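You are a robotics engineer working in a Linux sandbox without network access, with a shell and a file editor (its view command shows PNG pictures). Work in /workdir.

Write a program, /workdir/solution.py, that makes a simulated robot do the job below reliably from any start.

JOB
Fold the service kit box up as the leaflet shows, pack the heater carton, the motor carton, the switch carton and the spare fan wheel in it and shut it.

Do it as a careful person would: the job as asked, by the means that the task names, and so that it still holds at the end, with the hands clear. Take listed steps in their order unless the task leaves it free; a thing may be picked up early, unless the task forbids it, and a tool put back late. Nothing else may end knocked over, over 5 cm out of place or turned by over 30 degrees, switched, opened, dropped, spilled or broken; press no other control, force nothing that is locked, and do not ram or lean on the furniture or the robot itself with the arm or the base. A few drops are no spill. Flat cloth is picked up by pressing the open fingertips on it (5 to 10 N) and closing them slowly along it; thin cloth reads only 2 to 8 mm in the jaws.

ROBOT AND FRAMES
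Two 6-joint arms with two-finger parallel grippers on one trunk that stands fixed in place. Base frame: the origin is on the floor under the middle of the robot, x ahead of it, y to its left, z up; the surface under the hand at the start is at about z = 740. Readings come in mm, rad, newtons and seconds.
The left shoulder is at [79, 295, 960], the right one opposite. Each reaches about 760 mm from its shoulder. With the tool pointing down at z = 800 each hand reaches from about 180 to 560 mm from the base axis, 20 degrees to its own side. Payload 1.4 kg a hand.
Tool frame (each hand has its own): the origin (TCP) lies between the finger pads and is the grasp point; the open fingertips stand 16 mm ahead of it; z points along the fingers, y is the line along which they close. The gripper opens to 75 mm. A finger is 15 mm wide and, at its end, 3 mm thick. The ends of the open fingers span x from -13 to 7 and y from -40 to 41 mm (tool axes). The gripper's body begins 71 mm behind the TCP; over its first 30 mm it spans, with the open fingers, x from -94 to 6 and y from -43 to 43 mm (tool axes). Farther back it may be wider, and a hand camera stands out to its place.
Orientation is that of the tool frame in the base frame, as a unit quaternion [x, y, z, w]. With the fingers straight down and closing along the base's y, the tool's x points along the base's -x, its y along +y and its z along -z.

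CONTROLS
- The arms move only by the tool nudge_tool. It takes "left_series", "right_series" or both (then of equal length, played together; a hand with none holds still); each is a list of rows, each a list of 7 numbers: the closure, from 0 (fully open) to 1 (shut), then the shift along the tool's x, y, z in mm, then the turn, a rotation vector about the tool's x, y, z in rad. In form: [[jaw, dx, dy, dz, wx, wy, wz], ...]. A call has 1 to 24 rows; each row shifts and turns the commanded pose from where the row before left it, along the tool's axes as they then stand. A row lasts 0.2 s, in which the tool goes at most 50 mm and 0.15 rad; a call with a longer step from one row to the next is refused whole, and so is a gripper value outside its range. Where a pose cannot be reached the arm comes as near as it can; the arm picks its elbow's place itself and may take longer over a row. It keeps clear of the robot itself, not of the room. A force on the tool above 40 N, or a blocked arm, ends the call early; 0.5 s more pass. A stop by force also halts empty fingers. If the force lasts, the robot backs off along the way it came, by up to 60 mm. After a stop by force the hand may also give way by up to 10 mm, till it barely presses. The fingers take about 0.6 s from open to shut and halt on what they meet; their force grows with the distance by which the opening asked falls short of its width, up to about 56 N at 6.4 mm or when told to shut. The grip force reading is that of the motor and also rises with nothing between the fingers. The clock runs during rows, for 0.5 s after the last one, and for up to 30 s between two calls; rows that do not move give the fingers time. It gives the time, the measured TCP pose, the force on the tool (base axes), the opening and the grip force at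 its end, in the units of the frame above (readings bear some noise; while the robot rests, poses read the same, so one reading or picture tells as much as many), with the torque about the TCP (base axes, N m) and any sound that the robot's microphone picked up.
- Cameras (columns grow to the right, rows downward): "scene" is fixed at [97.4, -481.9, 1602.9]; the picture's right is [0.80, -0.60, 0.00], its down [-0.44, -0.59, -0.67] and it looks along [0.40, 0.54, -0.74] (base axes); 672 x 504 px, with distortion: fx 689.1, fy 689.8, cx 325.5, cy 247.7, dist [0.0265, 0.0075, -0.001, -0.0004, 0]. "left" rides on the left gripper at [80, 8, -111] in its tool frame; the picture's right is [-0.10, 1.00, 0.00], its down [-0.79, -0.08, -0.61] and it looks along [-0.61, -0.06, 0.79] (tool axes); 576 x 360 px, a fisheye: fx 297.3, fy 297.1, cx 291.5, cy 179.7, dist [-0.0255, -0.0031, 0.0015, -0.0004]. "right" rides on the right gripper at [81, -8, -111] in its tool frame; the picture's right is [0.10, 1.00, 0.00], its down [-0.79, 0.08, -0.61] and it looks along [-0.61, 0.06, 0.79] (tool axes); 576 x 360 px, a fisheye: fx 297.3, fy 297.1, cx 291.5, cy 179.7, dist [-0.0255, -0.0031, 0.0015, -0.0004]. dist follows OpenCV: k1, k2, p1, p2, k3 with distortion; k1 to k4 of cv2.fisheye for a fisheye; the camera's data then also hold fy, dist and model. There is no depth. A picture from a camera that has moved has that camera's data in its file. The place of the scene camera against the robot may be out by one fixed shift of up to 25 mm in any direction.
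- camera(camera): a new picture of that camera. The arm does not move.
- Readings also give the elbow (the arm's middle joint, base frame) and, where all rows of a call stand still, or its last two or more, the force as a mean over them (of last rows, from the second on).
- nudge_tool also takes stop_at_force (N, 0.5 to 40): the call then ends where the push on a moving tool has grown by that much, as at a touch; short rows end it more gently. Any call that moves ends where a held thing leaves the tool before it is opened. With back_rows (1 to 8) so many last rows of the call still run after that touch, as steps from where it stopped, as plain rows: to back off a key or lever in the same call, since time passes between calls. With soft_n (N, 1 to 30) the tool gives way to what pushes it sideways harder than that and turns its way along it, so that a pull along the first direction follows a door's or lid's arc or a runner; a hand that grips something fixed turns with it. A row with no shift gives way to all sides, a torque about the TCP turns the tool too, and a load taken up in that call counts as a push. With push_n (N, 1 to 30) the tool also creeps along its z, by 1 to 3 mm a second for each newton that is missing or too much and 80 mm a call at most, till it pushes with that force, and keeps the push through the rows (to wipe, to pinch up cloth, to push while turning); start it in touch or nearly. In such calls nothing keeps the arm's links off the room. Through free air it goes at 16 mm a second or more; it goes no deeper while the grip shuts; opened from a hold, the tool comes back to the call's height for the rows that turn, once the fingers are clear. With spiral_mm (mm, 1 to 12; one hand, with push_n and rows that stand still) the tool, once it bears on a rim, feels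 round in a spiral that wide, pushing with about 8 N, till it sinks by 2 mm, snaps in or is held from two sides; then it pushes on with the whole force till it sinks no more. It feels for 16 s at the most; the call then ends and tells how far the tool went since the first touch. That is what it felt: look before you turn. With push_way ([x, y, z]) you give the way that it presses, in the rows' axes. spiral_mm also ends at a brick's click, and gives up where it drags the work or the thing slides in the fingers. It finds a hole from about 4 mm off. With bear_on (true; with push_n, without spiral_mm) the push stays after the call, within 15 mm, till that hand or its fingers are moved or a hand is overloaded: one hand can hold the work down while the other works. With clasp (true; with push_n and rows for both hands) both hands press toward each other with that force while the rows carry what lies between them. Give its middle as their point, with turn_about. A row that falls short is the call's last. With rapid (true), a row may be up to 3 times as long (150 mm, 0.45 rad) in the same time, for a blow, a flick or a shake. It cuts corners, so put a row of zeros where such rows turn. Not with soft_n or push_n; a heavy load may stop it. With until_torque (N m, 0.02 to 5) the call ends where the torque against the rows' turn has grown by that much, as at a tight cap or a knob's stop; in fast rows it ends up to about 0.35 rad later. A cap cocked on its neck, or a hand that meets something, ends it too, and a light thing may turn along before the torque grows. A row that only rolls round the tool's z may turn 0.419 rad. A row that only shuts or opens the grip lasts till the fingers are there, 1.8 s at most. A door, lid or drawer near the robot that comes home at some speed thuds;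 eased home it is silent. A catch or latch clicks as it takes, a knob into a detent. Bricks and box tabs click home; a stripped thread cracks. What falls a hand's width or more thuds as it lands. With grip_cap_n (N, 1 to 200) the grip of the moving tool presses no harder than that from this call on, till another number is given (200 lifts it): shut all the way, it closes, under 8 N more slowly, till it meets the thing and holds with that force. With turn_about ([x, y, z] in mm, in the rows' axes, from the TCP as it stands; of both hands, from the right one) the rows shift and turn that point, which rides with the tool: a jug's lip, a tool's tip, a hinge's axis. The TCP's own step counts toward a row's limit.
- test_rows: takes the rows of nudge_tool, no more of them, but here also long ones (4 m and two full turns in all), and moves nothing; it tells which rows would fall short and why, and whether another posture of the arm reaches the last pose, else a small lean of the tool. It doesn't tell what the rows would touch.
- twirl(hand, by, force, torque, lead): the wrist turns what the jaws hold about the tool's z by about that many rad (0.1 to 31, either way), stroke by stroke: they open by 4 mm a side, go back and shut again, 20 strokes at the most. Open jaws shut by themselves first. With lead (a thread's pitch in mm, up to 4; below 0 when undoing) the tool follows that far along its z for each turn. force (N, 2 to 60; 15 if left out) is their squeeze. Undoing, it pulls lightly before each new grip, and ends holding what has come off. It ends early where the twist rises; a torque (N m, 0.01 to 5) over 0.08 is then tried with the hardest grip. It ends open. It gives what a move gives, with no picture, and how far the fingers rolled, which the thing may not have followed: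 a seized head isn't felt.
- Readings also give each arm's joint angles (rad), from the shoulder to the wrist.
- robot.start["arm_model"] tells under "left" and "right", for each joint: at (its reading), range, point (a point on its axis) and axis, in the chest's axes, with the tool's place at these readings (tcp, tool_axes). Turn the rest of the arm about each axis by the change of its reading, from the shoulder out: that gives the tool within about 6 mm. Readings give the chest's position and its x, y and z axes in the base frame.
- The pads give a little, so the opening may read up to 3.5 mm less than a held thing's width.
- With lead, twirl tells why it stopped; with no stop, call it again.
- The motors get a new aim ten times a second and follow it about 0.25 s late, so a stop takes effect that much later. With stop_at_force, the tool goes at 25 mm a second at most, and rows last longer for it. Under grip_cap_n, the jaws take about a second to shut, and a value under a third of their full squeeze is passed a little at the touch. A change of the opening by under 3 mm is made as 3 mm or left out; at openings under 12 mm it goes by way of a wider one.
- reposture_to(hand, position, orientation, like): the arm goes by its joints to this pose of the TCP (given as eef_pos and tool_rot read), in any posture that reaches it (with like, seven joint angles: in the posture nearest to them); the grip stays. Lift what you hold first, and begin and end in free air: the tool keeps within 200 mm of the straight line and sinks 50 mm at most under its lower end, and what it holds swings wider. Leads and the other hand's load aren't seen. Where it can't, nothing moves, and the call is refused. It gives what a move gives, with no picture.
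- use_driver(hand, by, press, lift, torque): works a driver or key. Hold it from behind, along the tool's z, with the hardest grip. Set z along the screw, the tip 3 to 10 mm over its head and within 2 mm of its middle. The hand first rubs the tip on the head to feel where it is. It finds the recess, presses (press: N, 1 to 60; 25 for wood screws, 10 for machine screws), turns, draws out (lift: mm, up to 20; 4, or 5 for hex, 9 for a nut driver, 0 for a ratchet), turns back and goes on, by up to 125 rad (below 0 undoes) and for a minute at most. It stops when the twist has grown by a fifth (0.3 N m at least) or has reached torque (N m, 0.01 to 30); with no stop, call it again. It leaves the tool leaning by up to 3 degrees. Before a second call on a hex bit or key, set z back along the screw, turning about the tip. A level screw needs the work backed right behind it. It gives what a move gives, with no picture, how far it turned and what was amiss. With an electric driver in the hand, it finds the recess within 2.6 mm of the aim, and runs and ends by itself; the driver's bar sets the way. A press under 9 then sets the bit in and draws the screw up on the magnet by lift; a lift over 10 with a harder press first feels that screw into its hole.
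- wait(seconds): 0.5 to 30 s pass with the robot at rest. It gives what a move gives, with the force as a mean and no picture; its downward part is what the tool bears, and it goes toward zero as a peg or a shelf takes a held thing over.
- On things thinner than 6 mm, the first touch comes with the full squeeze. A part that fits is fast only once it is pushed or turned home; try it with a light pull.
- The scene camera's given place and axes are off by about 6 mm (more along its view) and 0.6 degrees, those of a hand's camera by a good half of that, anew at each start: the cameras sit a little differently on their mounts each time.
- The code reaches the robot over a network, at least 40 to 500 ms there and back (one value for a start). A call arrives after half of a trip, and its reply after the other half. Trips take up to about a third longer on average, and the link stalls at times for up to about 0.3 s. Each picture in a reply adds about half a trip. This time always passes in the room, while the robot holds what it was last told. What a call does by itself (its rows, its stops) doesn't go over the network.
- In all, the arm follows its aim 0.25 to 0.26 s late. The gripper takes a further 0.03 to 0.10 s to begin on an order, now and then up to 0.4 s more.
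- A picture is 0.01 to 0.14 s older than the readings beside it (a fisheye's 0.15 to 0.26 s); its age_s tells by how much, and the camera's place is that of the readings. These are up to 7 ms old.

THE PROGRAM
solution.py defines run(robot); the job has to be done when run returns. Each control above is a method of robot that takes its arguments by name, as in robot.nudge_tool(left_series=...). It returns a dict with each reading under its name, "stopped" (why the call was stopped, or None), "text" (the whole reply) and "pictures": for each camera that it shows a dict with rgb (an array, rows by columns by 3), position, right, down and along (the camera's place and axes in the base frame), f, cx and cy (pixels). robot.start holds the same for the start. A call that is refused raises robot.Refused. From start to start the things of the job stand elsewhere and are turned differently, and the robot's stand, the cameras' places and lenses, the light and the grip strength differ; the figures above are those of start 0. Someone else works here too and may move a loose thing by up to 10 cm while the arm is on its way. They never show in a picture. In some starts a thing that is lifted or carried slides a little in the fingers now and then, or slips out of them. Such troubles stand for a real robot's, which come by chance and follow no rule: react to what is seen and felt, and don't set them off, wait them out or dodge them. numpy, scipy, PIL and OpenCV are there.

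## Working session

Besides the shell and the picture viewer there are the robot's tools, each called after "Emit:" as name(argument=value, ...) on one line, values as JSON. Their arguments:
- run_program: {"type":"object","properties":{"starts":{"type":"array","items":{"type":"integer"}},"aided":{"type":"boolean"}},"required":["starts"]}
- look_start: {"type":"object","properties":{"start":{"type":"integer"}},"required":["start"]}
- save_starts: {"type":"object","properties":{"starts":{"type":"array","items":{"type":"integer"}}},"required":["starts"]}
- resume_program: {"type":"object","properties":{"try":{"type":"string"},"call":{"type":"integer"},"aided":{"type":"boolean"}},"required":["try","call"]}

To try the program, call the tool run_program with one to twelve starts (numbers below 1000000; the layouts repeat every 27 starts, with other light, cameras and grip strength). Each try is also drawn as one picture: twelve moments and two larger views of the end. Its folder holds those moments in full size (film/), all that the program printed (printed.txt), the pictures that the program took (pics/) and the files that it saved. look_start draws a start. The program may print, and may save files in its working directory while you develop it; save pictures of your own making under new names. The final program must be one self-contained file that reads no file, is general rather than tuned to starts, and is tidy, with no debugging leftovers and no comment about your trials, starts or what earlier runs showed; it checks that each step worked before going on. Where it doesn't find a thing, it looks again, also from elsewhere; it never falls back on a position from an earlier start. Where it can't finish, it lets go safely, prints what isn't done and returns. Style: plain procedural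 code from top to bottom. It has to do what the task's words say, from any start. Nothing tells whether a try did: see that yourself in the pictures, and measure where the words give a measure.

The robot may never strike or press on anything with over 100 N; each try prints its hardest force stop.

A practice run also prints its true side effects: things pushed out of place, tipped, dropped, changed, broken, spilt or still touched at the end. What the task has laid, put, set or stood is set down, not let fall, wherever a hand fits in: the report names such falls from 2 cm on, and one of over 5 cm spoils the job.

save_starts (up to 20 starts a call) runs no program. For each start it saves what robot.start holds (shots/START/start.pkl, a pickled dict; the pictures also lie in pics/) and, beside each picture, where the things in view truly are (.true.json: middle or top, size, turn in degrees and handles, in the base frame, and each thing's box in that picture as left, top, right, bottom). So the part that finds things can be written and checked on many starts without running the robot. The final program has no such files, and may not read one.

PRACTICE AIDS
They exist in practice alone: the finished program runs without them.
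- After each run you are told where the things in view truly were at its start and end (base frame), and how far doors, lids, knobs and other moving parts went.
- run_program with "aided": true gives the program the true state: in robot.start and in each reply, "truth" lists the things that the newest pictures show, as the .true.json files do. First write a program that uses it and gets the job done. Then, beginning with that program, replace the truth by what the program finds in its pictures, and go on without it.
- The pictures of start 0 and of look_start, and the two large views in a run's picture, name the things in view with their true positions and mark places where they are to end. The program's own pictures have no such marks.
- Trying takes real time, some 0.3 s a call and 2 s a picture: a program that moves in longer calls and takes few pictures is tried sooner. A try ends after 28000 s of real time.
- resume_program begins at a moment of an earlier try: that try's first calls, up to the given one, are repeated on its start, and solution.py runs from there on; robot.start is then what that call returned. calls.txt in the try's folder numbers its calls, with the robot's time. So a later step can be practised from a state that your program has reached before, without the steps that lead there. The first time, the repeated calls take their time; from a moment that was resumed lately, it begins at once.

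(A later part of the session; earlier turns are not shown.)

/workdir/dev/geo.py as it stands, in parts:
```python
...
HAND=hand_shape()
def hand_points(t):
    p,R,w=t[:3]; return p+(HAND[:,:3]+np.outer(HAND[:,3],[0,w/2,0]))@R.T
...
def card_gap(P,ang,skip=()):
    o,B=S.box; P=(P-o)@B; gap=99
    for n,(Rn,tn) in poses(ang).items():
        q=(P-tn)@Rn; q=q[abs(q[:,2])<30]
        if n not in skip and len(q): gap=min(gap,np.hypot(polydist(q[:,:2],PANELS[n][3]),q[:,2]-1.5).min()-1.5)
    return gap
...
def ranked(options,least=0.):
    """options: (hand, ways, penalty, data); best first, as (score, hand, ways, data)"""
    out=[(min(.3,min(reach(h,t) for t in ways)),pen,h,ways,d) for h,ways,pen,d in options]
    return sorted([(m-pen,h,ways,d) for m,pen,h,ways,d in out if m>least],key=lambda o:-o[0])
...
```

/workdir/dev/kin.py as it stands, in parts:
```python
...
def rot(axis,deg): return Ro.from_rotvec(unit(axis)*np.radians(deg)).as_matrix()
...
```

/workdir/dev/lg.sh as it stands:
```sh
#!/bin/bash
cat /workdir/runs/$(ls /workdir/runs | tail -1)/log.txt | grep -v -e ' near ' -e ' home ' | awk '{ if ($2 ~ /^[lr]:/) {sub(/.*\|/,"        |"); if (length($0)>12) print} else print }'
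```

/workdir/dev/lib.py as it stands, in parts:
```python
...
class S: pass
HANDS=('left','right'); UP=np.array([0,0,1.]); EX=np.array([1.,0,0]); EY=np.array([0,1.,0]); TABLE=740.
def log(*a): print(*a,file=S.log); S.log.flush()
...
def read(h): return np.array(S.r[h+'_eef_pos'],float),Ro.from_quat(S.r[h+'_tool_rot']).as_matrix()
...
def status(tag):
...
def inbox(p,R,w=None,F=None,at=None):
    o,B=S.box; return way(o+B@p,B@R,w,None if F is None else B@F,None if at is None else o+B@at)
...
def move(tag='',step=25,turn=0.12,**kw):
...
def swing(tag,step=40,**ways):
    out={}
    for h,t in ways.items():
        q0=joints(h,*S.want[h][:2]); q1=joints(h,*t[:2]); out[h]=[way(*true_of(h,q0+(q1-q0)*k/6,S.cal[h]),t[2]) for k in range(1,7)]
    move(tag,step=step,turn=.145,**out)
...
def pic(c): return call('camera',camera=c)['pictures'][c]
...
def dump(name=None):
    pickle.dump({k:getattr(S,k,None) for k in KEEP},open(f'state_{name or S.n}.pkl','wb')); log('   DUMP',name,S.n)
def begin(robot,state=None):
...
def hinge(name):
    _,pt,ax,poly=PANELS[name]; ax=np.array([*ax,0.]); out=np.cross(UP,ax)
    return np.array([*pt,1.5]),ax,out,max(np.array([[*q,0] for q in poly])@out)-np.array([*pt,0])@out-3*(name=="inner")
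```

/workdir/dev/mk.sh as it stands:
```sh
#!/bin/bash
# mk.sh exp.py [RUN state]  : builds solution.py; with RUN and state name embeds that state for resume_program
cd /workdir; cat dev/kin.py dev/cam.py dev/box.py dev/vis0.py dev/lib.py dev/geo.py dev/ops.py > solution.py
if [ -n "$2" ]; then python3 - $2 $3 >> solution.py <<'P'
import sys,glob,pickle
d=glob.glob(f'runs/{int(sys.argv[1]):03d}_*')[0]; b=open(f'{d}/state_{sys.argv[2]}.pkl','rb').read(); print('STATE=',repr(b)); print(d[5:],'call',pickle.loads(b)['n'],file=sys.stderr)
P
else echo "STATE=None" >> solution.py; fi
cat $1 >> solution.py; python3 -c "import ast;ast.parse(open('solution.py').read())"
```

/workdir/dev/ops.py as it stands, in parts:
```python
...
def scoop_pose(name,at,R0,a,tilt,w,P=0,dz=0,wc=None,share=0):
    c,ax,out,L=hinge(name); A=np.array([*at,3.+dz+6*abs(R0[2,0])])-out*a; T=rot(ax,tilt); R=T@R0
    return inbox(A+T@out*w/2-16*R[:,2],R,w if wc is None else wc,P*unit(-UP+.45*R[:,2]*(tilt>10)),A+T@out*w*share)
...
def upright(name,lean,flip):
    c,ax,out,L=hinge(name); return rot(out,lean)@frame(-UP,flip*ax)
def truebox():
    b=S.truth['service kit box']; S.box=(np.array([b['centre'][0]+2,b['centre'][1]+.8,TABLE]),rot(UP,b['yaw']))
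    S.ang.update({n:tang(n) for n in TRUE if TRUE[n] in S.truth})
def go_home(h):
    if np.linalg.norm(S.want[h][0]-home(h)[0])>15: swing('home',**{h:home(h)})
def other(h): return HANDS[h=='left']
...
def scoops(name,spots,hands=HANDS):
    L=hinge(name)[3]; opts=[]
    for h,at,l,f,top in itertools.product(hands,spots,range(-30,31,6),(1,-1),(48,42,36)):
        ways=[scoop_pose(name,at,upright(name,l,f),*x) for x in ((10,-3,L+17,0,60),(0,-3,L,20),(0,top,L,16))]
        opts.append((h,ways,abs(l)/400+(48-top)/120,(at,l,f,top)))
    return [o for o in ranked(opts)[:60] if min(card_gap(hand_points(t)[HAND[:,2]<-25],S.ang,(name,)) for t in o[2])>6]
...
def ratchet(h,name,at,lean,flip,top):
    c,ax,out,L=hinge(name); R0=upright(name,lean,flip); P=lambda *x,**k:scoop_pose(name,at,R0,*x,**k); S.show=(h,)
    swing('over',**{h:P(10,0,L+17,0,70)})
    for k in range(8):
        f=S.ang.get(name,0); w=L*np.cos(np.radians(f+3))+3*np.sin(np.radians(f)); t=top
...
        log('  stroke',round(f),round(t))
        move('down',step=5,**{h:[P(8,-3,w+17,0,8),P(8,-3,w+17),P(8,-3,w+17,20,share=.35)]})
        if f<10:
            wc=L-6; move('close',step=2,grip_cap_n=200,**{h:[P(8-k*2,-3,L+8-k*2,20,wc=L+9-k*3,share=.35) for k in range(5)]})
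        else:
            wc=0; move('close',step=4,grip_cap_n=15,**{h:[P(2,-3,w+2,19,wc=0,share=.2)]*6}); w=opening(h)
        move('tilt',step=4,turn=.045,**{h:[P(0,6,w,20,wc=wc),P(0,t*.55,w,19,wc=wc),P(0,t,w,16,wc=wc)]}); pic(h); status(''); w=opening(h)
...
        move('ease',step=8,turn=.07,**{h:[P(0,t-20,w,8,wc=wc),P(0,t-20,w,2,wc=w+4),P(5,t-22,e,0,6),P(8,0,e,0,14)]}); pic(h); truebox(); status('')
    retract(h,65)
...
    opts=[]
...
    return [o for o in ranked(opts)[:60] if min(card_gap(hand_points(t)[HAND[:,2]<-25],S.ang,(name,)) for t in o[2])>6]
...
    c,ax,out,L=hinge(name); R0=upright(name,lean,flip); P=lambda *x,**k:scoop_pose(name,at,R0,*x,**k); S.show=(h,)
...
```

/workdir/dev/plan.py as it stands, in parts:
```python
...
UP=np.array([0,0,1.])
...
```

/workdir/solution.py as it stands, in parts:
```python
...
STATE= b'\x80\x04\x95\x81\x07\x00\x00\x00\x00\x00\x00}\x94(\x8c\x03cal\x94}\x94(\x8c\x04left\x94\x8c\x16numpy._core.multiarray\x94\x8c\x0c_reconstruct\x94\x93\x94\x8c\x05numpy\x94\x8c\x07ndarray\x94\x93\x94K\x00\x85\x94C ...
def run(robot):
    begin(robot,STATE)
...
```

```bash
cd /workdir
python3 - <<'P'
s=open('dev/ops.py').read()
s=s.replace("e=min(L+17,w+22)","e=min(L+17,w+45)").replace("if f>goal-4: break","if f>55: break").replace("t=min(top,goal+25-f-3)","t=top").replace("top,goal):","top):")
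s+='''def span_pose(name,at,R0,a,phi,r,P=15):
    """the inner finger stands on the base `a` inside the crease, the outer tip bears on the panel at radius r"""
    f=np.radians(phi); b=np.array([r*np.cos(f)+1.5*np.sin(f)+a,r*np.sin(f)-1.5*np.cos(f)-1.5])
    return scoop_pose(name,at,R0,a,np.degrees(np.arctan2(b[1],b[0])),np.hypot(*b),P)
def spans(name,spots,hands=HANDS):
    opts=[]
    for h,at,l,f in itertools.product(hands,spots,range(-30,31,6),(1,-1)):
        R0=upright(name,l,f); opts.append((h,[scoop_pose(name,at,R0,50,0,75,0,70),scoop_pose(name,at,R0,50,0,75,15),span_pose(name,at,R0,50,125,23)],abs(l)/300,(at,l,f)))
    return [o for o in ranked(opts)[:60] if min(card_gap(hand_points(t)[HAND[:,2]<-25],S.ang,(name,)) for t in o[2])>6]
def overfold(h,name,at,lean,flip,far):
    c,ax,out,L=hinge(name); R0=upright(name,lean,flip); P=lambda *x,**k:scoop_pose(name,at,R0,*x,**k); S.show=(h,)
    f=np.radians(S.ang[name]); a=min(L+12,71-L*np.cos(f)-1.5*np.sin(f)); r=.45*a
    swing('over',**{h:P(a-10,0,75,0,L+20)})
    move('near',step=12,**{h:[P(a-10,0,75,0,L-12),P(a,0,75,0,10)]})
    move('down',step=5,**{h:[P(a,0,75),P(a,0,75,15)]})
    move('rise',step=5,turn=.06,grip_cap_n=200,**{h:[P(a,8,a+8,15),span_pose(name,at,R0,a,112,r)]}); pic(h); status('')
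    for phi in (132,far): move('lay',step=4,turn=.05,**{h:[span_pose(name,at,R0,a,phi-10,r),span_pose(name,at,R0,a,phi,r)]}); pic(h); status('')
    move('ease',step=6,turn=.06,**{h:[span_pose(name,at,R0,a,p,r,12) for p in (130,112)]+[P(a,8,75,8),P(a,5,75),P(a-8,0,75,0,12),P(a-12,0,75,0,L+25)]}); pic(h); truebox(); status('')
'''
open('dev/ops.py','w').write(s)
P
cat > dev/e1.py <<'E'
def run(robot):
    begin(robot,STATE)
    for name,spots in (('sideL',[(-86.5,-35),(-86.5,0),(-86.5,35)]),('sideR',[(86.5,-35),(86.5,0),(86.5,35)])):
      for far in (148,154):
        truebox(); sc,h,_,d=spans(name,spots)[0]; log('=== span',name,round(sc,2),h,d); go_home(other(h)); overfold(h,name,*d,far)
        if S.ang[name]>86: break
    dump('sides')
E
dev/mk.sh dev/e1.py 32 sideL
```

```text
032_start5 call 142
```

Emit:
resume_program(try="032_start5", call=142, aided=true)

```text
start 5: the program ran to its end; ended at 430 s after 48 calls; force stops 0; side effects: none; picture: runs/033_start5/film.png
truly, at the start (base frame, mm): service kit box middle [423.0, 6.0, 741.0], turned 172.0 degrees; heater carton middle [442.0, 275.0, 753.0], turned 2.0 degrees; service kit box inside top [422.0, 4.0, 743.0], turned 172.0 degrees; motor carton middle [692.0, 149.0, 753.0], turned -20.0 degrees; switch carton middle [465.0, -357.0, 751.0], turned -180.0 degrees; spare fan wheel middle [513.0, -282.0, 748.0], turned -163.0 degrees; service kit box right side middle [312.0, 20.0, 741.0], turned to 0.0 degrees (shut 90.0, open 0.0); service kit box right front ear middle [325.0, 114.0, 741.0], turned to -0.0 degrees (shut 90.0, open 0.0); service kit box right lid wing middle [299.0, -165.0, 741.0], turned to 0.0 degrees (shut 90.0, open 0.0); service kit box right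 back ear middle [300.0, -72.0, 741.0], turned to 0.0 degrees (shut 90.0, open 0.0); service kit box lid middle [399.0, -175.0, 741.0], turned to -0.0 degrees (shut 90.0, open 0.0); service kit box back wall middle [410.0, -87.0, 741.0], turned to -0.0 degrees (shut 90.0, open 0.0); service kit box front wall middle [435.0, 99.0, 741.0], turned to -0.0 degrees (shut 90.0, open 0.0); service kit box wall top middle [439.0, 126.0, 741.0], turned to -0.0 degrees (shut 90.0, open 0.0); service kit box lid flap middle [388.0, -258.0, 741.0], turned to 0.0 degrees (shut 90.0, open 0.0); service kit box inner wall middle [442.0, 153.0, 741.0], turned to -0.0 degrees (shut 90.0, open 0.0)
truly, at the end (base frame, mm): service kit box middle [410.0, 22.0, 741.0], turned -170.0 degrees; heater carton middle [442.0, 275.0, 753.0], turned 2.0 degrees; service kit box inside top [411.0, 21.0, 743.0], turned -170.0 degrees; motor carton middle [692.0, 149.0, 753.0], turned -20.0 degrees; switch carton middle [465.0, -357.0, 751.0], turned -180.0 degrees; spare fan wheel middle [513.0, -282.0, 748.0], turned -163.0 degrees; service kit box right side middle [318.0, 6.0, 765.0], turned to 73.2 degrees (shut 90.0, open 0.0); service kit box right front ear middle [301.0, 99.0, 765.0], turned to 0.0 degrees (shut 90.0, open 0.0); service kit box front wall middle [394.0, 115.0, 742.0], turned to 0.0 degrees (shut 90.0, open 0.0); service kit box right back ear middle [335.0, -86.0, 765.0], turned to 0.0 degrees (shut 90.0, open 0.0); service kit box wall top middle [389.0, 142.0, 742.0], turned to -0.2 degrees (shut 90.0, open 0.0); service kit box inner wall middle [384.0, 169.0, 742.0], turned to 0.2 degrees (shut 90.0, open 0.0); service kit box back wall middle [427.0, -70.0, 742.0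], turned to 0.0 degrees (shut 90.0, open 0.0); service kit box left side middle [502.0, 39.0, 765.0], turned to 74.9 degrees (shut 90.0, open 0.0); service kit box left front ear middle [485.0, 132.0, 765.0], turned to 0.3 degrees (shut 90.0, open 0.0); service kit box left back ear middle [518.0, -53.0, 765.0], turned to 0.0 degrees (shut 90.0, open 0.0)
truly, parts that move: service kit box right side turns from 90 (shut) to 0 (open) degrees: 0 at the start, 0 to 131.2 on the way, 73.2 at the end; service kit box right front ear turns from 90 (shut) to 0 (open) degrees: -0 at the start, -0 to -0 on the way, 0 at the end; service kit box right lid wing turns from 90 (shut) to 0 (open) degrees: 0 at the start, 0 to 0.2 on the way, 0.2 at the end; service kit box right back ear turns from 90 (shut) to 0 (open) degrees: 0 at the start, 0 to 0 on the way, 0 at the end; service kit box lid turns from 90 (shut) to 0 (open) degrees: -0 at the start, -0 to -0 on the way, -0 at the end; service kit box back wall turns from 90 (shut) to 0 (open) degrees: -0 at the start, -0.2 to -0 on the way, 0 at the end; service kit box front wall turns from 90 (shut) to 0 (open) degrees: -0 at the start, -0 to 0.6 on the way, 0 at the end; service kit box wall top turns from 90 (shut) to 0 (open) degrees: -0 at the start, -0.2 to -0 on the way, -0.2 at the end
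```

```bash
cd /workdir; dev/lg.sh; head -3 runs/032*/calls.txt; tail -3 runs/032*/calls.txt
```

```text
=== span sideL 0.28 left ((-86.5, -35), -6, -1)
#143 over l:[-80,-36,74] e[-1,-1,2] F[-4,3,1] o75 g0 | 410 24 742 y-169 t0 
#145 down l:[-70,-37,2] e[0,-2,-2] F[3,-1,14] o75 g0 | 410 24 741 y-169 t0 
#146 rise l:[-56,-36,12] e[-1,-1,-2] F[0,0,13] o51 g0 | 410 24 741 y-170 t0 ls=110
#148 lay l:[-55,-37,11] e[-3,-2,-2] F[0,0,11] o43 g0 |  ls=119
#150 lay l:[-55,-38,9] e[-6,-2,-2] F[3,-4,11] o38 g2 |  ls=129
#153 ease l:[-80,-36,74] e[1,-1,-3] F[-1,2,-1] o75 g0 | 409 23 742 y-169 t0 ls=74
=== span sideL 0.28 left ((-86.5, -35), -6, -1)
#155 over l:[-79,-37,70] e[-1,-2,-2] F[-3,2,0] o75 g0 |  
#157 down l:[-69,-38,2] e[-1,-3,-2] F[2,-2,14] o75 g0 | 409 23 741 y-169 t0 
#158 rise l:[-56,-37,13] e[-2,-2,-2] F[0,1,14] o53 g0 | 409 23 741 y-170 t0 ls=108
#160 lay l:[-54,-37,11] e[-3,-2,-2] F[0,-2,12] o44 g0 |  ls=118
#162 lay l:[-55,-38,8] e[-7,-3,-1] F[1,-1,11] o36 g2 | 408 23 741 y-169 t0 ls=131
#165 ease l:[-78,-36,75] e[1,-1,-2] F[1,0,-1] o75 g0 | 406 22 742 y-169 t0 ls=75
=== span sideR 0.28 left ((86.5, -35), 6, 1)
#167 over l:[82,-35,71] e[-1,0,-1] F[-1,2,1] o75 g0 |  
#169 down l:[77,-36,2] e[4,-1,-1] F[-1,1,14] o75 g0 | 406 22 741 y-169 t0 
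#170 rise l:[63,-35,14] e[6,0,0] F[1,-2,13] o48 g0 | 405 21 741 y-169 t0 rs=109
#172 lay l:[61,-36,12] e[7,-1,0] F[3,-2,14] o40 g2 |  rs=118
#174 lay l:[61,-35,10] e[9,0,0] F[-3,4,12] o35 g2 |  rs=130
#177 ease l:[85,-35,74] e[0,0,-3] F[1,0,-1] o75 g0 | 407 22 742 y-169 t0 rs=72
=== span sideR 0.28 left ((86.5, -35), 6, 1)
#179 over l:[82,-35,75] e[2,0,3] F[2,0,0] o75 g0 |  
#181 down l:[74,-36,2] e[4,-1,-1] F[1,0,13] o75 g0 | 407 22 741 y-169 t0 
#182 rise l:[62,-35,14] e[7,0,0] F[2,-2,13] o53 g0 | 406 21 741 y-169 t0 rs=106
#184 lay l:[60,-35,13] e[8,0,0] F[-1,0,13] o43 g0 |  rs=117
#186 lay l:[59,-35,10] e[10,0,1] F[-5,3,13] o35 g2 | 407 21 741 y-169 t0 rs=131
#189 ease l:[81,-36,75] e[-1,-1,-2] F[0,1,-1] o75 g0 | 410 22 741 y-170 t0 rs=73
   DUMP sides 190
1 3.1 s nudge_tool
2 6.3 s nudge_tool
3 6.4 s camera
140 346.6 s nudge_tool
141 346.7 s camera
142 348.6 s nudge_tool
```

```bash
cd /workdir
python3 - <<'P'
s=open('dev/ops.py').read()
s=s[:s.index('def span_pose')]+'''def fork_pose(name,at,R0,phi,r,t,w,Ft=0,P=0,wc=None,centred=False,dz=0):
    """the outer finger's tip on the panel's outer face at radius r"""
    c,ax,out,L=hinge(name); Q=rot(ax,phi); T=rot(ax,t); R=T@R0
    b=np.array([*at,1.5])+Q@(out*r-UP*1.5*(not centred))+T@UP*6*abs(R0[2,0])+UP*dz
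    return inbox(b-T@out*w/2*(not centred)-16*R[:,2],R,w if wc is None else wc,Q@UP*Ft-UP*P,b)
def landing(name,far):
    L=hinge(name)[3]; r=L-16; f=np.radians(far); d=np.array([L+6+r*np.cos(f)+1.5*np.sin(f),r*np.sin(f)-1.5*np.cos(f)-1.5])
    return r,np.degrees(np.arctan2(d[1],d[0])),np.hypot(*d)
def forks(name,spots,far,hands=HANDS):
    opts=[]; r,t,w=landing(name,far)
    for h,at,l,f in itertools.product(hands,spots,range(-30,31,6),(1,-1)):
        P=lambda *x,**k:fork_pose(name,at,upright(name,l,f),*x,**k)
        opts.append((h,[P(75,r,-8,40,centred=True,dz=40),P(75,r,-8,40,0,3,centred=True),P(125,r,35,3,3,6),P(far,r,t,w,0,14)],abs(l)/300,(at,l,f)))
    return [o for o in ranked(opts)[:60] if min(card_gap(hand_points(t)[HAND[:,2]<-25],S.ang,(name,)) for t in o[2])>6]
def overfold(h,name,at,lean,flip,far):
    R0=upright(name,lean,flip); P=lambda *x,**k:fork_pose(name,at,R0,*x,**k); S.show=(h,)
    f=S.ang[name]; r,t,w=landing(name,far); t0=max(f-90,-8)
    swing('over',**{h:P(f,r+4,t0,40,centred=True,dz=45)})
    move('down',step=12,**{h:P(f,r+4,t0,40,centred=True,dz=-4)})
    move('pinch',step=4,grip_cap_n=200,**{h:[P(f,r,t0,20,centred=True),P(f,r,t0,8,centred=True),P(90+t0,r,t0,0,centred=True),P(90+t0,r,t0,0,0,4,centred=True)]})
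    move('tilt',step=5,turn=.06,**{h:[P(90+x,r,x,3,0,6,wc=0) for x in (10,22,35)]}); pic(h); status('')
    move('lay',step=4,turn=.05,**{h:[P(125+(far-125)*k,r,35+(t-35)*k,3+(w-3)*k,1,7+7*k) for k in (.25,.5,.75,1,1)]}); pic(h); status('')
    move('ease',step=6,turn=.07,**{h:[P(135,r,25,w,0,6),P(115,r,12,w,0,1),P(95,r,0,w),P(90,r,0,45,centred=True),P(90,r,0,45,centred=True,dz=45)]}); pic(h); truebox(); status('')
'''
open('dev/ops.py','w').write(s)
P
cat > dev/e1.py <<'E'
def run(robot):
    begin(robot,STATE)
    for name,spots in (('sideL',[(-86.5,-35),(-86.5,0),(-86.5,35)]),('sideR',[(86.5,-35),(86.5,0),(86.5,35)])):
      for far in (150,156):
        truebox(); sc,h,_,d=forks(name,spots,far)[0]; log('=== fork',name,round(sc,2),h,d,np.round(landing(name,far))); go_home(other(h)); overfold(h,name,*d,far)
        if S.ang[name]>86: break
    dump('sides')
E
dev/mk.sh dev/e1.py 32 sideL
```

```text
032_start5 call 142
```

Emit:
resume_program(try="032_start5", call=142, aided=true)

```text
start 5: the program ran to its end; ended at 441 s after 41 calls; force stops 0; side effects: none; picture: runs/034_start5/film.png
truly, at the start (base frame, mm): service kit box middle [423.0, 6.0, 741.0], turned 172.0 degrees; heater carton middle [442.0, 275.0, 753.0], turned 2.0 degrees; service kit box inside top [422.0, 4.0, 743.0], turned 172.0 degrees; motor carton middle [692.0, 149.0, 753.0], turned -20.0 degrees; switch carton middle [465.0, -357.0, 751.0], turned -180.0 degrees; spare fan wheel middle [513.0, -282.0, 748.0], turned -163.0 degrees; service kit box right side middle [312.0, 20.0, 741.0], turned to 0.0 degrees (shut 90.0, open 0.0); service kit box right front ear middle [325.0, 114.0, 741.0], turned to -0.0 degrees (shut 90.0, open 0.0); service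 kit box right lid wing middle [299.0, -165.0, 741.0], turned to 0.0 degrees (shut 90.0, open 0.0); service kit box right back ear middle [300.0, -72.0, 741.0], turned to 0.0 degrees (shut 90.0, open 0.0); service kit box lid middle [399.0, -175.0, 741.0], turned to -0.0 degrees (shut 90.0, open 0.0); service kit box back wall middle [410.0, -87.0, 741.0], turned to -0.0 degrees (shut 90.0, open 0.0); service kit box front wall middle [435.0, 99.0, 741.0], turned to -0.0 degrees (shut 90.0, open 0.0); service kit box wall top middle [439.0, 126.0, 741.0], turned to -0.0 degrees (shut 90.0, open 0.0); service kit box lid flap middle [388.0, -258.0, 741.0], turned to 0.0 degrees (shut 90.0, open 0.0); service kit box inner wall middle [442.0, 153.0, 741.0], turned to -0.0 degrees (shut 90.0, open 0.0)
truly, at the end (base frame, mm): service kit box middle [415.0, 20.0, 742.0], turned -166.0 degrees; heater carton middle [442.0, 275.0, 753.0], turned 2.0 degrees; service kit box inside top [416.0, 18.0, 743.0], turned -166.0 degrees; motor carton middle [692.0, 149.0, 753.0], turned -20.0 degrees; switch carton middle [465.0, -357.0, 751.0], turned -180.0 degrees; spare fan wheel middle [513.0, -282.0, 748.0], turned -163.0 degrees; service kit box right side middle [322.0, -3.0, 764.0], turned to 65.9 degrees (shut 90.0, open 0.0); service kit box right front ear middle [299.0, 90.0, 764.0], turned to 0.0 degrees (shut 90.0, open 0.0); service kit box right back ear middle [343.0, -93.0, 764.0], turned to 0.0 degrees (shut 90.0, open 0.0); service kit box front wall middle [393.0, 111.0, 742.0], turned to 0.0 degrees (shut 90.0, open 0.0); service kit box wall top middle [387.0, 138.0, 742.0], turned to -0.2 degrees (shut 90.0, open 0.0); service kit box inner wall middle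 [381.0, 165.0, 742.0], turned to 0.2 degrees (shut 90.0, open 0.0); service kit box back wall middle [437.0, -71.0, 741.0], turned to 0.0 degrees (shut 90.0, open 0.0); service kit box left side middle [509.0, 42.0, 764.0], turned to 67.2 degrees (shut 90.0, open 0.0); service kit box left front ear middle [486.0, 135.0, 764.0], turned to 0.5 degrees (shut 90.0, open 0.0); service kit box right lid wing middle [361.0, -184.0, 742.0], turned to 0.5 degrees (shut 90.0, open 0.0)
truly, parts that move: service kit box right side turns from 90 (shut) to 0 (open) degrees: 0 at the start, 0 to 123.9 on the way, 65.9 at the end; service kit box right front ear turns from 90 (shut) to 0 (open) degrees: -0 at the start, -0 to -0 on the way, 0 at the end; service kit box right lid wing turns from 90 (shut) to 0 (open) degrees: 0 at the start, 0 to 0.5 on the way, 0.5 at the end; service kit box right back ear turns from 90 (shut) to 0 (open) degrees: 0 at the start, 0 to 0 on the way, 0 at the end; service kit box lid turns from 90 (shut) to 0 (open) degrees: -0 at the start, -0 to -0 on the way, -0 at the end; service kit box back wall turns from 90 (shut) to 0 (open) degrees: -0 at the start, -0.3 to 0.1 on the way, 0 at the end; service kit box front wall turns from 90 (shut) to 0 (open) degrees: -0 at the start, -0 to 0.5 on the way, 0 at the end; service kit box wall top turns from 90 (shut) to 0 (open) degrees: -0 at the start, -0.2 to -0 on the way, -0.2 at the end
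```

```bash
cd /workdir; dev/lg.sh
```

```text
=== fork sideL 0.08 left ((-86.5, -35), -18, -1) [32. 31. 31.]
#143 over l:[-99,-37,87] e[-1,-2,4] F[4,-3,0] o40 g0 | 410 24 742 y-169 t0 
#144 down l:[-101,-37,39] e[-3,-2,5] F[-1,2,2] o40 g0 |  
#145 pinch l:[-91,-37,35] e[0,-2,-1] F[0,-1,3] o2 g60 | 412 23 742 y-169 t0 ls=82
#146 tilt l:[-66,-38,27] e[0,-3,-3] F[2,-1,5] o2 g60 |  ls=125
#149 lay l:[-49,-52,8] e[-4,-16,-4] F[-3,-2,13] o31 g0 | 377 17 742 y-164 t0 ls=91 rs=67
#152 ease l:[-85,-38,75] e[1,-2,-6] F[0,1,-1] o45 g0 | 376 14 742 y-165 t0 ls=66
=== fork sideL 0.26 left ((-86.5, -35), -12, -1) [32. 27. 29.]
#154 over l:[-103,-38,83] e[-1,-3,2] F[4,-4,-1] o40 g0 |  
#155 down l:[-105,-37,36] e[-3,-2,4] F[-5,5,-1] o40 g0 |  
#156 pinch l:[-90,-38,32] e[2,-3,-3] F[-1,1,4] o2 g60 | 377 12 742 y-165 t0 ls=82
#157 tilt l:[-66,-37,26] e[1,-2,-3] F[-2,2,4] o2 g60 | 376 12 742 y-165 t0 ls=125
#159 lay l:[-48,-49,7] e[-4,-13,-3] F[-4,2,14] o28 g0 | 343 3 742 y-160 t0 ls=93
#162 ease l:[-86,-38,75] e[1,-2,-5] F[1,0,0] o45 g0 | 344 0 742 y-162 t0 ls=67
=== fork sideR 0.3 left ((86.5, -35), 0, 1) [32. 31. 31.]
#164 over l:[101,-35,78] e[0,0,-3] F[-1,0,-1] o39 g0 |  
#165 down l:[101,-34,33] e[1,1,2] F[1,-1,2] o39 g0 |  
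#166 pinch l:[90,-36,33] e[-1,0,0] F[1,0,3] o2 g60 | 345 0 742 y-162 t0 rs=81
#167 tilt l:[68,-36,28] e[1,-1,0] F[3,-4,6] o2 g60 | 346 1 741 y-161 t0 rs=124
#169 lay l:[57,-33,12] e[11,2,1] F[6,0,14] o31 g0 | 375 7 741 y-164 t0 rs=92
#172 ease l:[86,-38,75] e[-1,-3,-4] F[0,0,-1] o46 g0 | 380 10 742 y-164 t0 rs=63
=== fork sideR 0.28 left ((86.5, -35), 6, 1) [32. 27. 29.]
#174 over l:[104,-36,77] e[0,-1,-2] F[-1,4,-1] o40 g0 |  
#175 down l:[102,-34,32] e[-1,1,1] F[0,0,2] o40 g0 |  
#176 pinch l:[92,-36,34] e[0,-1,0] F[0,0,4] o2 g60 | 379 12 742 y-164 t0 rs=81
#177 tilt l:[67,-37,29] e[0,-2,1] F[0,2,6] o2 g60 | 381 12 742 y-164 t0 rs=124
#179 lay l:[58,-34,10] e[13,1,0] F[2,4,14] o28 g0 | 413 17 741 y-166 t0 rs=90
#182 ease l:[86,-38,76] e[0,-3,-4] F[-1,2,-2] o45 g0 | 415 20 742 y-166 t0 rs=66
   DUMP sides 183
```

```bash
cd /workdir; python3 - <<'P'
s=open('dev/ops.py').read()
s=s.replace("[P(90+x,r,x,3,0,6,wc=0) for x in (10,22,35)]","[P(90+x,r,x,3,0,p,wc=0) for x,p in ((10,6),(22,9),(33,13),(40,16))]")
s=s.replace("[P(125+(far-125)*k,r,35+(t-35)*k,3+(w-3)*k,1,7+7*k) for k in (.25,.5,.75,1,1)]","[P(130+(far-130)*k,r,40+(t-40)*k,3+(w-3)*k,0,16) for k in (.25,.5,.75,1,1)]")
s=s.replace("P(125,r,35,3,3,6)","P(130,r,40,3,0,16)")
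open('dev/ops.py','w').write(s)
P
dev/mk.sh dev/e1.py 32 sideL
```

```text
032_start5 call 142
```

Emit:
resume_program(try="032_start5", call=142, aided=true)

```text
start 5: the program ran to its end; ended at 439 s after 41 calls; force stops 0; side effects: none; picture: runs/035_start5/film.png
truly, at the start (base frame, mm): service kit box middle [423.0, 6.0, 741.0], turned 172.0 degrees; heater carton middle [442.0, 275.0, 753.0], turned 2.0 degrees; service kit box inside top [422.0, 4.0, 743.0], turned 172.0 degrees; motor carton middle [692.0, 149.0, 753.0], turned -20.0 degrees; switch carton middle [465.0, -357.0, 751.0], turned -180.0 degrees; spare fan wheel middle [513.0, -282.0, 748.0], turned -163.0 degrees; service kit box right side middle [312.0, 20.0, 741.0], turned to 0.0 degrees (shut 90.0, open 0.0); service kit box right front ear middle [325.0, 114.0, 741.0], turned to -0.0 degrees (shut 90.0, open 0.0); service kit box right lid wing middle [299.0, -165.0, 741.0], turned to 0.0 degrees (shut 90.0, open 0.0); service kit box right back ear middle [300.0, -72.0, 741.0], turned to 0.0 degrees (shut 90.0, open 0.0); service kit box lid middle [399.0, -175.0, 741.0], turned to -0.0 degrees (shut 90.0, open 0.0); service kit box back wall middle [410.0, -87.0, 741.0], turned to -0.0 degrees (shut 90.0, open 0.0); service kit box front wall middle [435.0, 99.0, 741.0], turned to -0.0 degrees (shut 90.0, open 0.0); service kit box wall top middle [439.0, 126.0, 741.0], turned to -0.0 degrees (shut 90.0, open 0.0); service kit box lid flap middle [388.0, -258.0, 741.0], turned to 0.0 degrees (shut 90.0, open 0.0); service kit box inner wall middle [442.0, 153.0, 741.0], turned to -0.0 degrees (shut 90.0, open 0.0)
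truly, at the end (base frame, mm): service kit box middle [422.0, 23.0, 742.0], turned -163.0 degrees; heater carton middle [442.0, 275.0, 753.0], turned 2.0 degrees; service kit box inside top [422.0, 21.0, 743.0], turned -163.0 degrees; motor carton middle [692.0, 149.0, 753.0], turned -20.0 degrees; switch carton middle [465.0, -357.0, 751.0], turned -180.0 degrees; spare fan wheel middle [513.0, -282.0, 748.0], turned -163.0 degrees; service kit box right side middle [332.0, -4.0, 765.0], turned to 72.5 degrees (shut 90.0, open 0.0); service kit box right front ear middle [304.0, 86.0, 765.0], turned to -1.1 degrees (shut 90.0, open 0.0); service kit box right back ear middle [358.0, -94.0, 765.0], turned to -1.1 degrees (shut 90.0, open 0.0); service kit box front wall middle [395.0, 113.0, 742.0], turned to 0.0 degrees (shut 90.0, open 0.0); service kit box wall top middle [386.0, 139.0, 742.0], turned to -0.2 degrees (shut 90.0, open 0.0); service kit box inner wall middle [379.0, 166.0, 742.0], turned to 0.2 degrees (shut 90.0, open 0.0); service kit box back wall middle [449.0, -67.0, 742.0], turned to 0.0 degrees (shut 90.0, open 0.0); service kit box left side middle [509.0, 49.0, 766.0], turned to 79.2 degrees (shut 90.0, open 0.0); service kit box left front ear middle [482.0, 140.0, 765.0], turned to -1.1 degrees (shut 90.0, open 0.0); service kit box right lid wing middle [379.0, -184.0, 742.0], turned to 0.2 degrees (shut 90.0, open 0.0)
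truly, parts that move: service kit box right side turns from 90 (shut) to 0 (open) degrees: 0 at the start, 0 to 129.6 on the way, 72.5 at the end; service kit box right front ear turns from 90 (shut) to 0 (open) degrees: -0 at the start, -1.1 to -0 on the way, -1.1 at the end; service kit box right lid wing turns from 90 (shut) to 0 (open) degrees: 0 at the start, 0 to 0.2 on the way, 0.2 at the end; service kit box right back ear turns from 90 (shut) to 0 (open) degrees: 0 at the start, -1.1 to 0 on the way, -1.1 at the end; service kit box lid turns from 90 (shut) to 0 (open) degrees: -0 at the start, -0 to -0 on the way, -0 at the end; service kit box back wall turns from 90 (shut) to 0 (open) degrees: -0 at the start, -0.5 to -0 on the way, 0 at the end; service kit box front wall turns from 90 (shut) to 0 (open) degrees: -0 at the start, -0 to 0.6 on the way, 0 at the end; service kit box wall top turns from 90 (shut) to 0 (open) degrees: -0 at the start, -0.2 to -0 on the way, -0.2 at the end
```

```bash
cd /workdir; dev/lg.sh
```

```text
=== fork sideL -0.02 left ((-86.5, -35), -12, -1) [32. 31. 31.]
#143 over l:[-99,-38,83] e[-1,-3,1] F[6,-5,0] o40 g0 | 410 24 742 y-169 t0 
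#144 down l:[-100,-36,40] e[-2,-1,7] F[0,1,1] o40 g0 |  
#145 pinch l:[-91,-36,36] e[0,-1,1] F[3,-1,3] o2 g60 | 412 22 742 y-169 t0 ls=83
#147 tilt l:[-60,-38,23] e[4,-3,-4] F[0,-1,15] o2 g60 |  ls=130
#149 lay l:[-47,-39,9] e[-2,-4,-3] F[-2,0,13] o32 g0 | 411 22 741 y-169 t0 ls=137 lfe=-6 lbe=-6
#152 ease l:[-85,-37,76] e[2,-1,-4] F[0,0,-2] o45 g0 | 383 13 742 y-164 t0 ls=76 lfe=-1 lbe=-1 rs=67
=== fork sideL 0.16 left ((-86.5, -35), -6, -1) [32. 27. 29.]
#154 over l:[-98,-37,86] e[-2,-2,4] F[3,-4,-1] o40 g0 |  
#155 down l:[-98,-36,38] e[-2,-1,5] F[0,1,1] o40 g0 |  
#156 pinch l:[-93,-36,38] e[-2,-1,3] F[-2,2,5] o2 g60 | 387 14 742 y-164 t0 ls=83
#157 tilt l:[-63,-37,26] e[2,-2,-1] F[0,2,16] o2 g60 |  ls=131
#159 lay l:[-52,-37,9] e[-7,-2,-1] F[-3,0,11] o29 g4 | 387 14 741 y-164 t0 ls=141 lfe=-9 lbe=-9
#162 ease l:[-86,-36,75] e[1,-1,-4] F[-1,0,-1] o45 g0 | 360 2 742 y-159 t0 ls=79 lfe=-1 lbe=-1
=== fork sideR 0.28 left ((86.5, -35), 6, 1) [32. 31. 31.]
#164 over l:[101,-34,79] e[0,1,-2] F[-1,7,-1] o40 g0 |  
#165 down l:[102,-34,35] e[2,1,3] F[0,1,1] o40 g0 |  
#166 pinch l:[90,-34,36] e[-1,1,2] F[0,-2,4] o2 g60 | 361 3 741 y-159 t0 rs=81
#167 tilt l:[63,-34,27] e[-2,1,0] F[2,-1,16] o2 g60 | 361 4 742 y-158 t0 rs=130
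#169 lay l:[64,-36,12] e[18,0,0] F[6,0,15] o31 g0 | 362 4 741 y-159 t0 rs=116 rfe=-1 rbe=-1
#172 ease l:[86,-37,76] e[-1,-2,-3] F[0,0,-1] o45 g0 | 391 14 742 y-161 t0 rs=70
=== fork sideR 0.26 left ((86.5, -35), 12, 1) [32. 27. 29.]
#174 over l:[99,-35,81] e[0,0,-1] F[-1,5,0] o40 g0 |  
#175 down l:[100,-34,36] e[0,1,3] F[0,0,2] o40 g0 |  
#176 pinch l:[90,-35,36] e[-1,0,1] F[0,-1,3] o2 g60 | 393 13 742 y-161 t0 rs=81
#177 tilt l:[62,-35,27] e[-3,-1,0] F[4,-3,17] o2 g60 | 394 15 742 y-160 t0 rs=129
#179 lay l:[63,-38,11] e[18,-3,0] F[3,2,14] o28 g0 | 394 15 741 y-160 t0 rs=119
#182 ease l:[87,-38,77] e[1,-3,-4] F[0,1,-1] o44 g0 | 422 23 742 y-163 t0 rs=72
   DUMP sides 183
```

```bash
cd /workdir
python3 - <<'P'
s=open('dev/ops.py').read()
s=s[:s.index('def fork_pose')]+'''def fork_pose(name,at,R0,phi,r,t,w,F=0,psi=0,wc=None,centred=False,dz=0):
    """the outer finger's tip on the panel's outer face at radius r"""
    c,ax,out,L=hinge(name); Q=rot(ax,phi); T=rot(ax,t); R=T@R0
    b=np.array([*at,1.5])+Q@(out*r-UP*1.5*(not centred))+T@UP*6*abs(R0[2,0])+UP*dz
    return inbox(b-T@out*w/2*(not centred)-16*R[:,2],R,w if wc is None else wc,rot(ax,-psi)@-UP*F,b)
def landing(name,far):
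    L=hinge(name)[3]; r=L-14; f=np.radians(far); d=np.array([L+12+r*np.cos(f)+1.5*np.sin(f),r*np.sin(f)-1.5*np.cos(f)-1.5])
    return r,np.degrees(np.arctan2(d[1],d[0])),np.hypot(*d)
def forks(name,spots,far,hands=HANDS):
    opts=[]; r,t,w=landing(name,far)
    for h,at,l,f in itertools.product(hands,spots,range(-30,31,6),(1,-1)):
        P=lambda *x,**k:fork_pose(name,at,upright(name,l,f),*x,**k)
        opts.append((h,[P(75,r,-8,40,centred=True,dz=40),P(75,r,-8,40,3,centred=True),P(130,r,40,3,13,18),P(far,r,t,w,20,5)],abs(l)/300,(at,l,f)))
    return [o for o in ranked(opts)[:60] if min(card_gap(hand_points(t)[HAND[:,2]<-25],S.ang,(name,)) for t in o[2])>6]
def overfold(h,name,at,lean,flip,far):
    R0=upright(name,lean,flip); P=lambda *x,**k:fork_pose(name,at,R0,*x,**k); S.show=(h,); L=hinge(name)[3]
    f=S.ang[name]; r,t,w=landing(name,far); t0=max(f-90,-8)
    swing('over',**{h:P(f,r+4,t0,40,centred=True,dz=45)})
    move('down',step=12,**{h:P(f,r+4,t0,40,centred=True,dz=-7)})
    move('pinch',step=4,grip_cap_n=200,**{h:[P(f,r,t0,20,centred=True),P(f,r,t0,8,centred=True),P(90+t0,r,t0,0,centred=True),P(90+t0,r,t0,0,4,centred=True)]})
    move('tilt',step=5,turn=.06,**{h:[P(90+x,r,x,3,p,psi,wc=0) for x,p,psi in ((10,6,0),(22,9,5),(33,12,12),(40,13,18))]}); pic(h); status('')
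    move('lay',step=4,turn=.05,**{h:[P(130+(far-130)*k,r,40+(t-40)*k,3+(w-3)*k,13+7*k,18-13*k) for k in (.25,.5,.75,1,1)]}); pic(h); status('')
    Q=lambda *x:scoop_pose(name,at,R0,L+12,*x)
    move('ease',step=6,turn=.07,**{h:[Q(t,w+8,20),Q(t,w+20,18),Q(12,62,14),Q(5,75,10),Q(5,75,0),Q(0,75,0,L+25)]}); pic(h); truebox(); status('')
'''
open('dev/ops.py','w').write(s)
P
cat > dev/e1.py <<'E'
def run(robot):
    begin(robot,STATE)
    for name,spots in (('sideL',[(-86.5,-35),(-86.5,0),(-86.5,35)]),('sideR',[(86.5,-35),(86.5,0),(86.5,35)])):
      for far in (153,158):
        truebox(); sc,h,_,d=forks(name,spots,far)[0]; log('=== fork',name,round(sc,2),h,d,np.round(landing(name,far))); go_home(other(h)); overfold(h,name,*d,far)
        if S.ang[name]>85: break
    dump('sides')
    for name,spots in (('flap',[(0,246),(35,246),(-35,246)]),):
        truebox(); sc,h,_,d=scoops(name,spots)[0]; log('=== scoop',name,round(sc,2),h,d); go_home(other(h)); ratchet(h,name,*d)
        far=168
        truebox(); sc,h,_,d=forks(name,spots,far)[0]; log('=== fork',name,round(sc,2),h,d,np.round(landing(name,far))); go_home(other(h)); overfold(h,name,*d,far)
E
dev/mk.sh dev/e1.py 32 sideL
```

```text
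032_start5 call 142
```

Emit:
resume_program(try="032_start5", call=142, aided=true)

```text
start 5: the program crashed; ended at 349 s after 0 calls; force stops 0; side effects: none; picture: runs/036_start5/film.png
truly, at the start (base frame, mm): service kit box middle [423.0, 6.0, 741.0], turned 172.0 degrees; heater carton middle [442.0, 275.0, 753.0], turned 2.0 degrees; service kit box inside top [422.0, 4.0, 743.0], turned 172.0 degrees; motor carton middle [692.0, 149.0, 753.0], turned -20.0 degrees; switch carton middle [465.0, -357.0, 751.0], turned -180.0 degrees; spare fan wheel middle [513.0, -282.0, 748.0], turned -163.0 degrees; service kit box right side middle [312.0, 20.0, 741.0], turned to 0.0 degrees (shut 90.0, open 0.0); service kit box right front ear middle [325.0, 114.0, 741.0], turned to -0.0 degrees (shut 90.0, open 0.0); service kit box right lid wing middle [299.0, -165.0, 741.0], turned to 0.0 degrees (shut 90.0, open 0.0); service kit box right back ear middle [300.0, -72.0, 741.0], turned to 0.0 degrees (shut 90.0, open 0.0); service kit box lid middle [399.0, -175.0, 741.0], turned to -0.0 degrees (shut 90.0, open 0.0); service kit box back wall middle [410.0, -87.0, 741.0], turned to -0.0 degrees (shut 90.0, open 0.0); service kit box front wall middle [435.0, 99.0, 741.0], turned to -0.0 degrees (shut 90.0, open 0.0); service kit box wall top middle [439.0, 126.0, 741.0], turned to -0.0 degrees (shut 90.0, open 0.0); service kit box lid flap middle [388.0, -258.0, 741.0], turned to 0.0 degrees (shut 90.0, open 0.0); service kit box inner wall middle [442.0, 153.0, 741.0], turned to -0.0 degrees (shut 90.0, open 0.0)
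truly, at the end (base frame, mm): service kit box middle [410.0, 24.0, 742.0], turned -169.0 degrees; heater carton middle [442.0, 275.0, 753.0], turned 2.0 degrees; service kit box inside top [410.0, 22.0, 743.0], turned -169.0 degrees; motor carton middle [692.0, 149.0, 753.0], turned -20.0 degrees; switch carton middle [465.0, -357.0, 751.0], turned -180.0 degrees; spare fan wheel middle [513.0, -282.0, 748.0], turned -163.0 degrees; service kit box left side middle [502.0, 41.0, 765.0], turned to 72.4 degrees (shut 90.0, open 0.0); service kit box left front ear middle [484.0, 134.0, 765.0], turned to 1.0 degrees (shut 90.0, open 0.0); service kit box front wall middle [393.0, 116.0, 742.0], turned to 0.0 degrees (shut 90.0, open 0.0); service kit box left back ear middle [519.0, -51.0, 765.0], turned to 0.0 degrees (shut 90.0, open 0.0); service kit box wall top middle [388.0, 144.0, 742.0], turned to -0.2 degrees (shut 90.0, open 0.0); service kit box inner wall middle [383.0, 171.0, 742.0], turned to 0.2 degrees (shut 90.0, open 0.0); service kit box back wall middle [427.0, -68.0, 742.0], turned to -0.0 degrees (shut 90.0, open 0.0); service kit box right side middle [315.0, 7.0, 764.0], turned to 67.6 degrees (shut 90.0, open 0.0); service kit box right front ear middle [298.0, 100.0, 764.0], turned to 0.0 degrees (shut 90.0, open 0.0); service kit box right back ear middle [333.0, -85.0, 764.0], turned to 0.0 degrees (shut 90.0, open 0.0)
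truly, parts that move: service kit box right side turns from 90 (shut) to 0 (open) degrees: 0 at the start, 0 to 67.6 on the way, 67.6 at the end; service kit box right front ear turns from 90 (shut) to 0 (open) degrees: -0 at the start, -0 to -0 on the way, 0 at the end; service kit box right lid wing turns from 90 (shut) to 0 (open) degrees: 0 at the start, 0 to 0 on the way, 0 at the end; service kit box right back ear turns from 90 (shut) to 0 (open) degrees: 0 at the start, 0 to 0 on the way, 0 at the end; service kit box lid turns from 90 (shut) to 0 (open) degrees: -0 at the start, -0 to -0 on the way, -0 at the end; service kit box back wall turns from 90 (shut) to 0 (open) degrees: -0 at the start, -0 to -0 on the way, -0 at the end; service kit box front wall turns from 90 (shut) to 0 (open) degrees: -0 at the start, -0 to -0 on the way, 0 at the end; service kit box wall top turns from 90 (shut) to 0 (open) degrees: -0 at the start, -0.2 to -0 on the way, -0.2 at the end
Traceback (most recent call last):
  File "solution.py", line 444, in run
    truebox(); sc,h,_,d=forks(name,spots,far)[0]; log('=== fork',name,round(sc,2),h,d,np.round(landing(name,far))); go_home(other(h)); overfold(h,name,*d,far)
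                        ~~~~~~~~~~~~~~~~~~~~~^^^
IndexError: list index out of range
```

```bash
cd /workdir; dev/lg.sh
```

```text
(no output)
```

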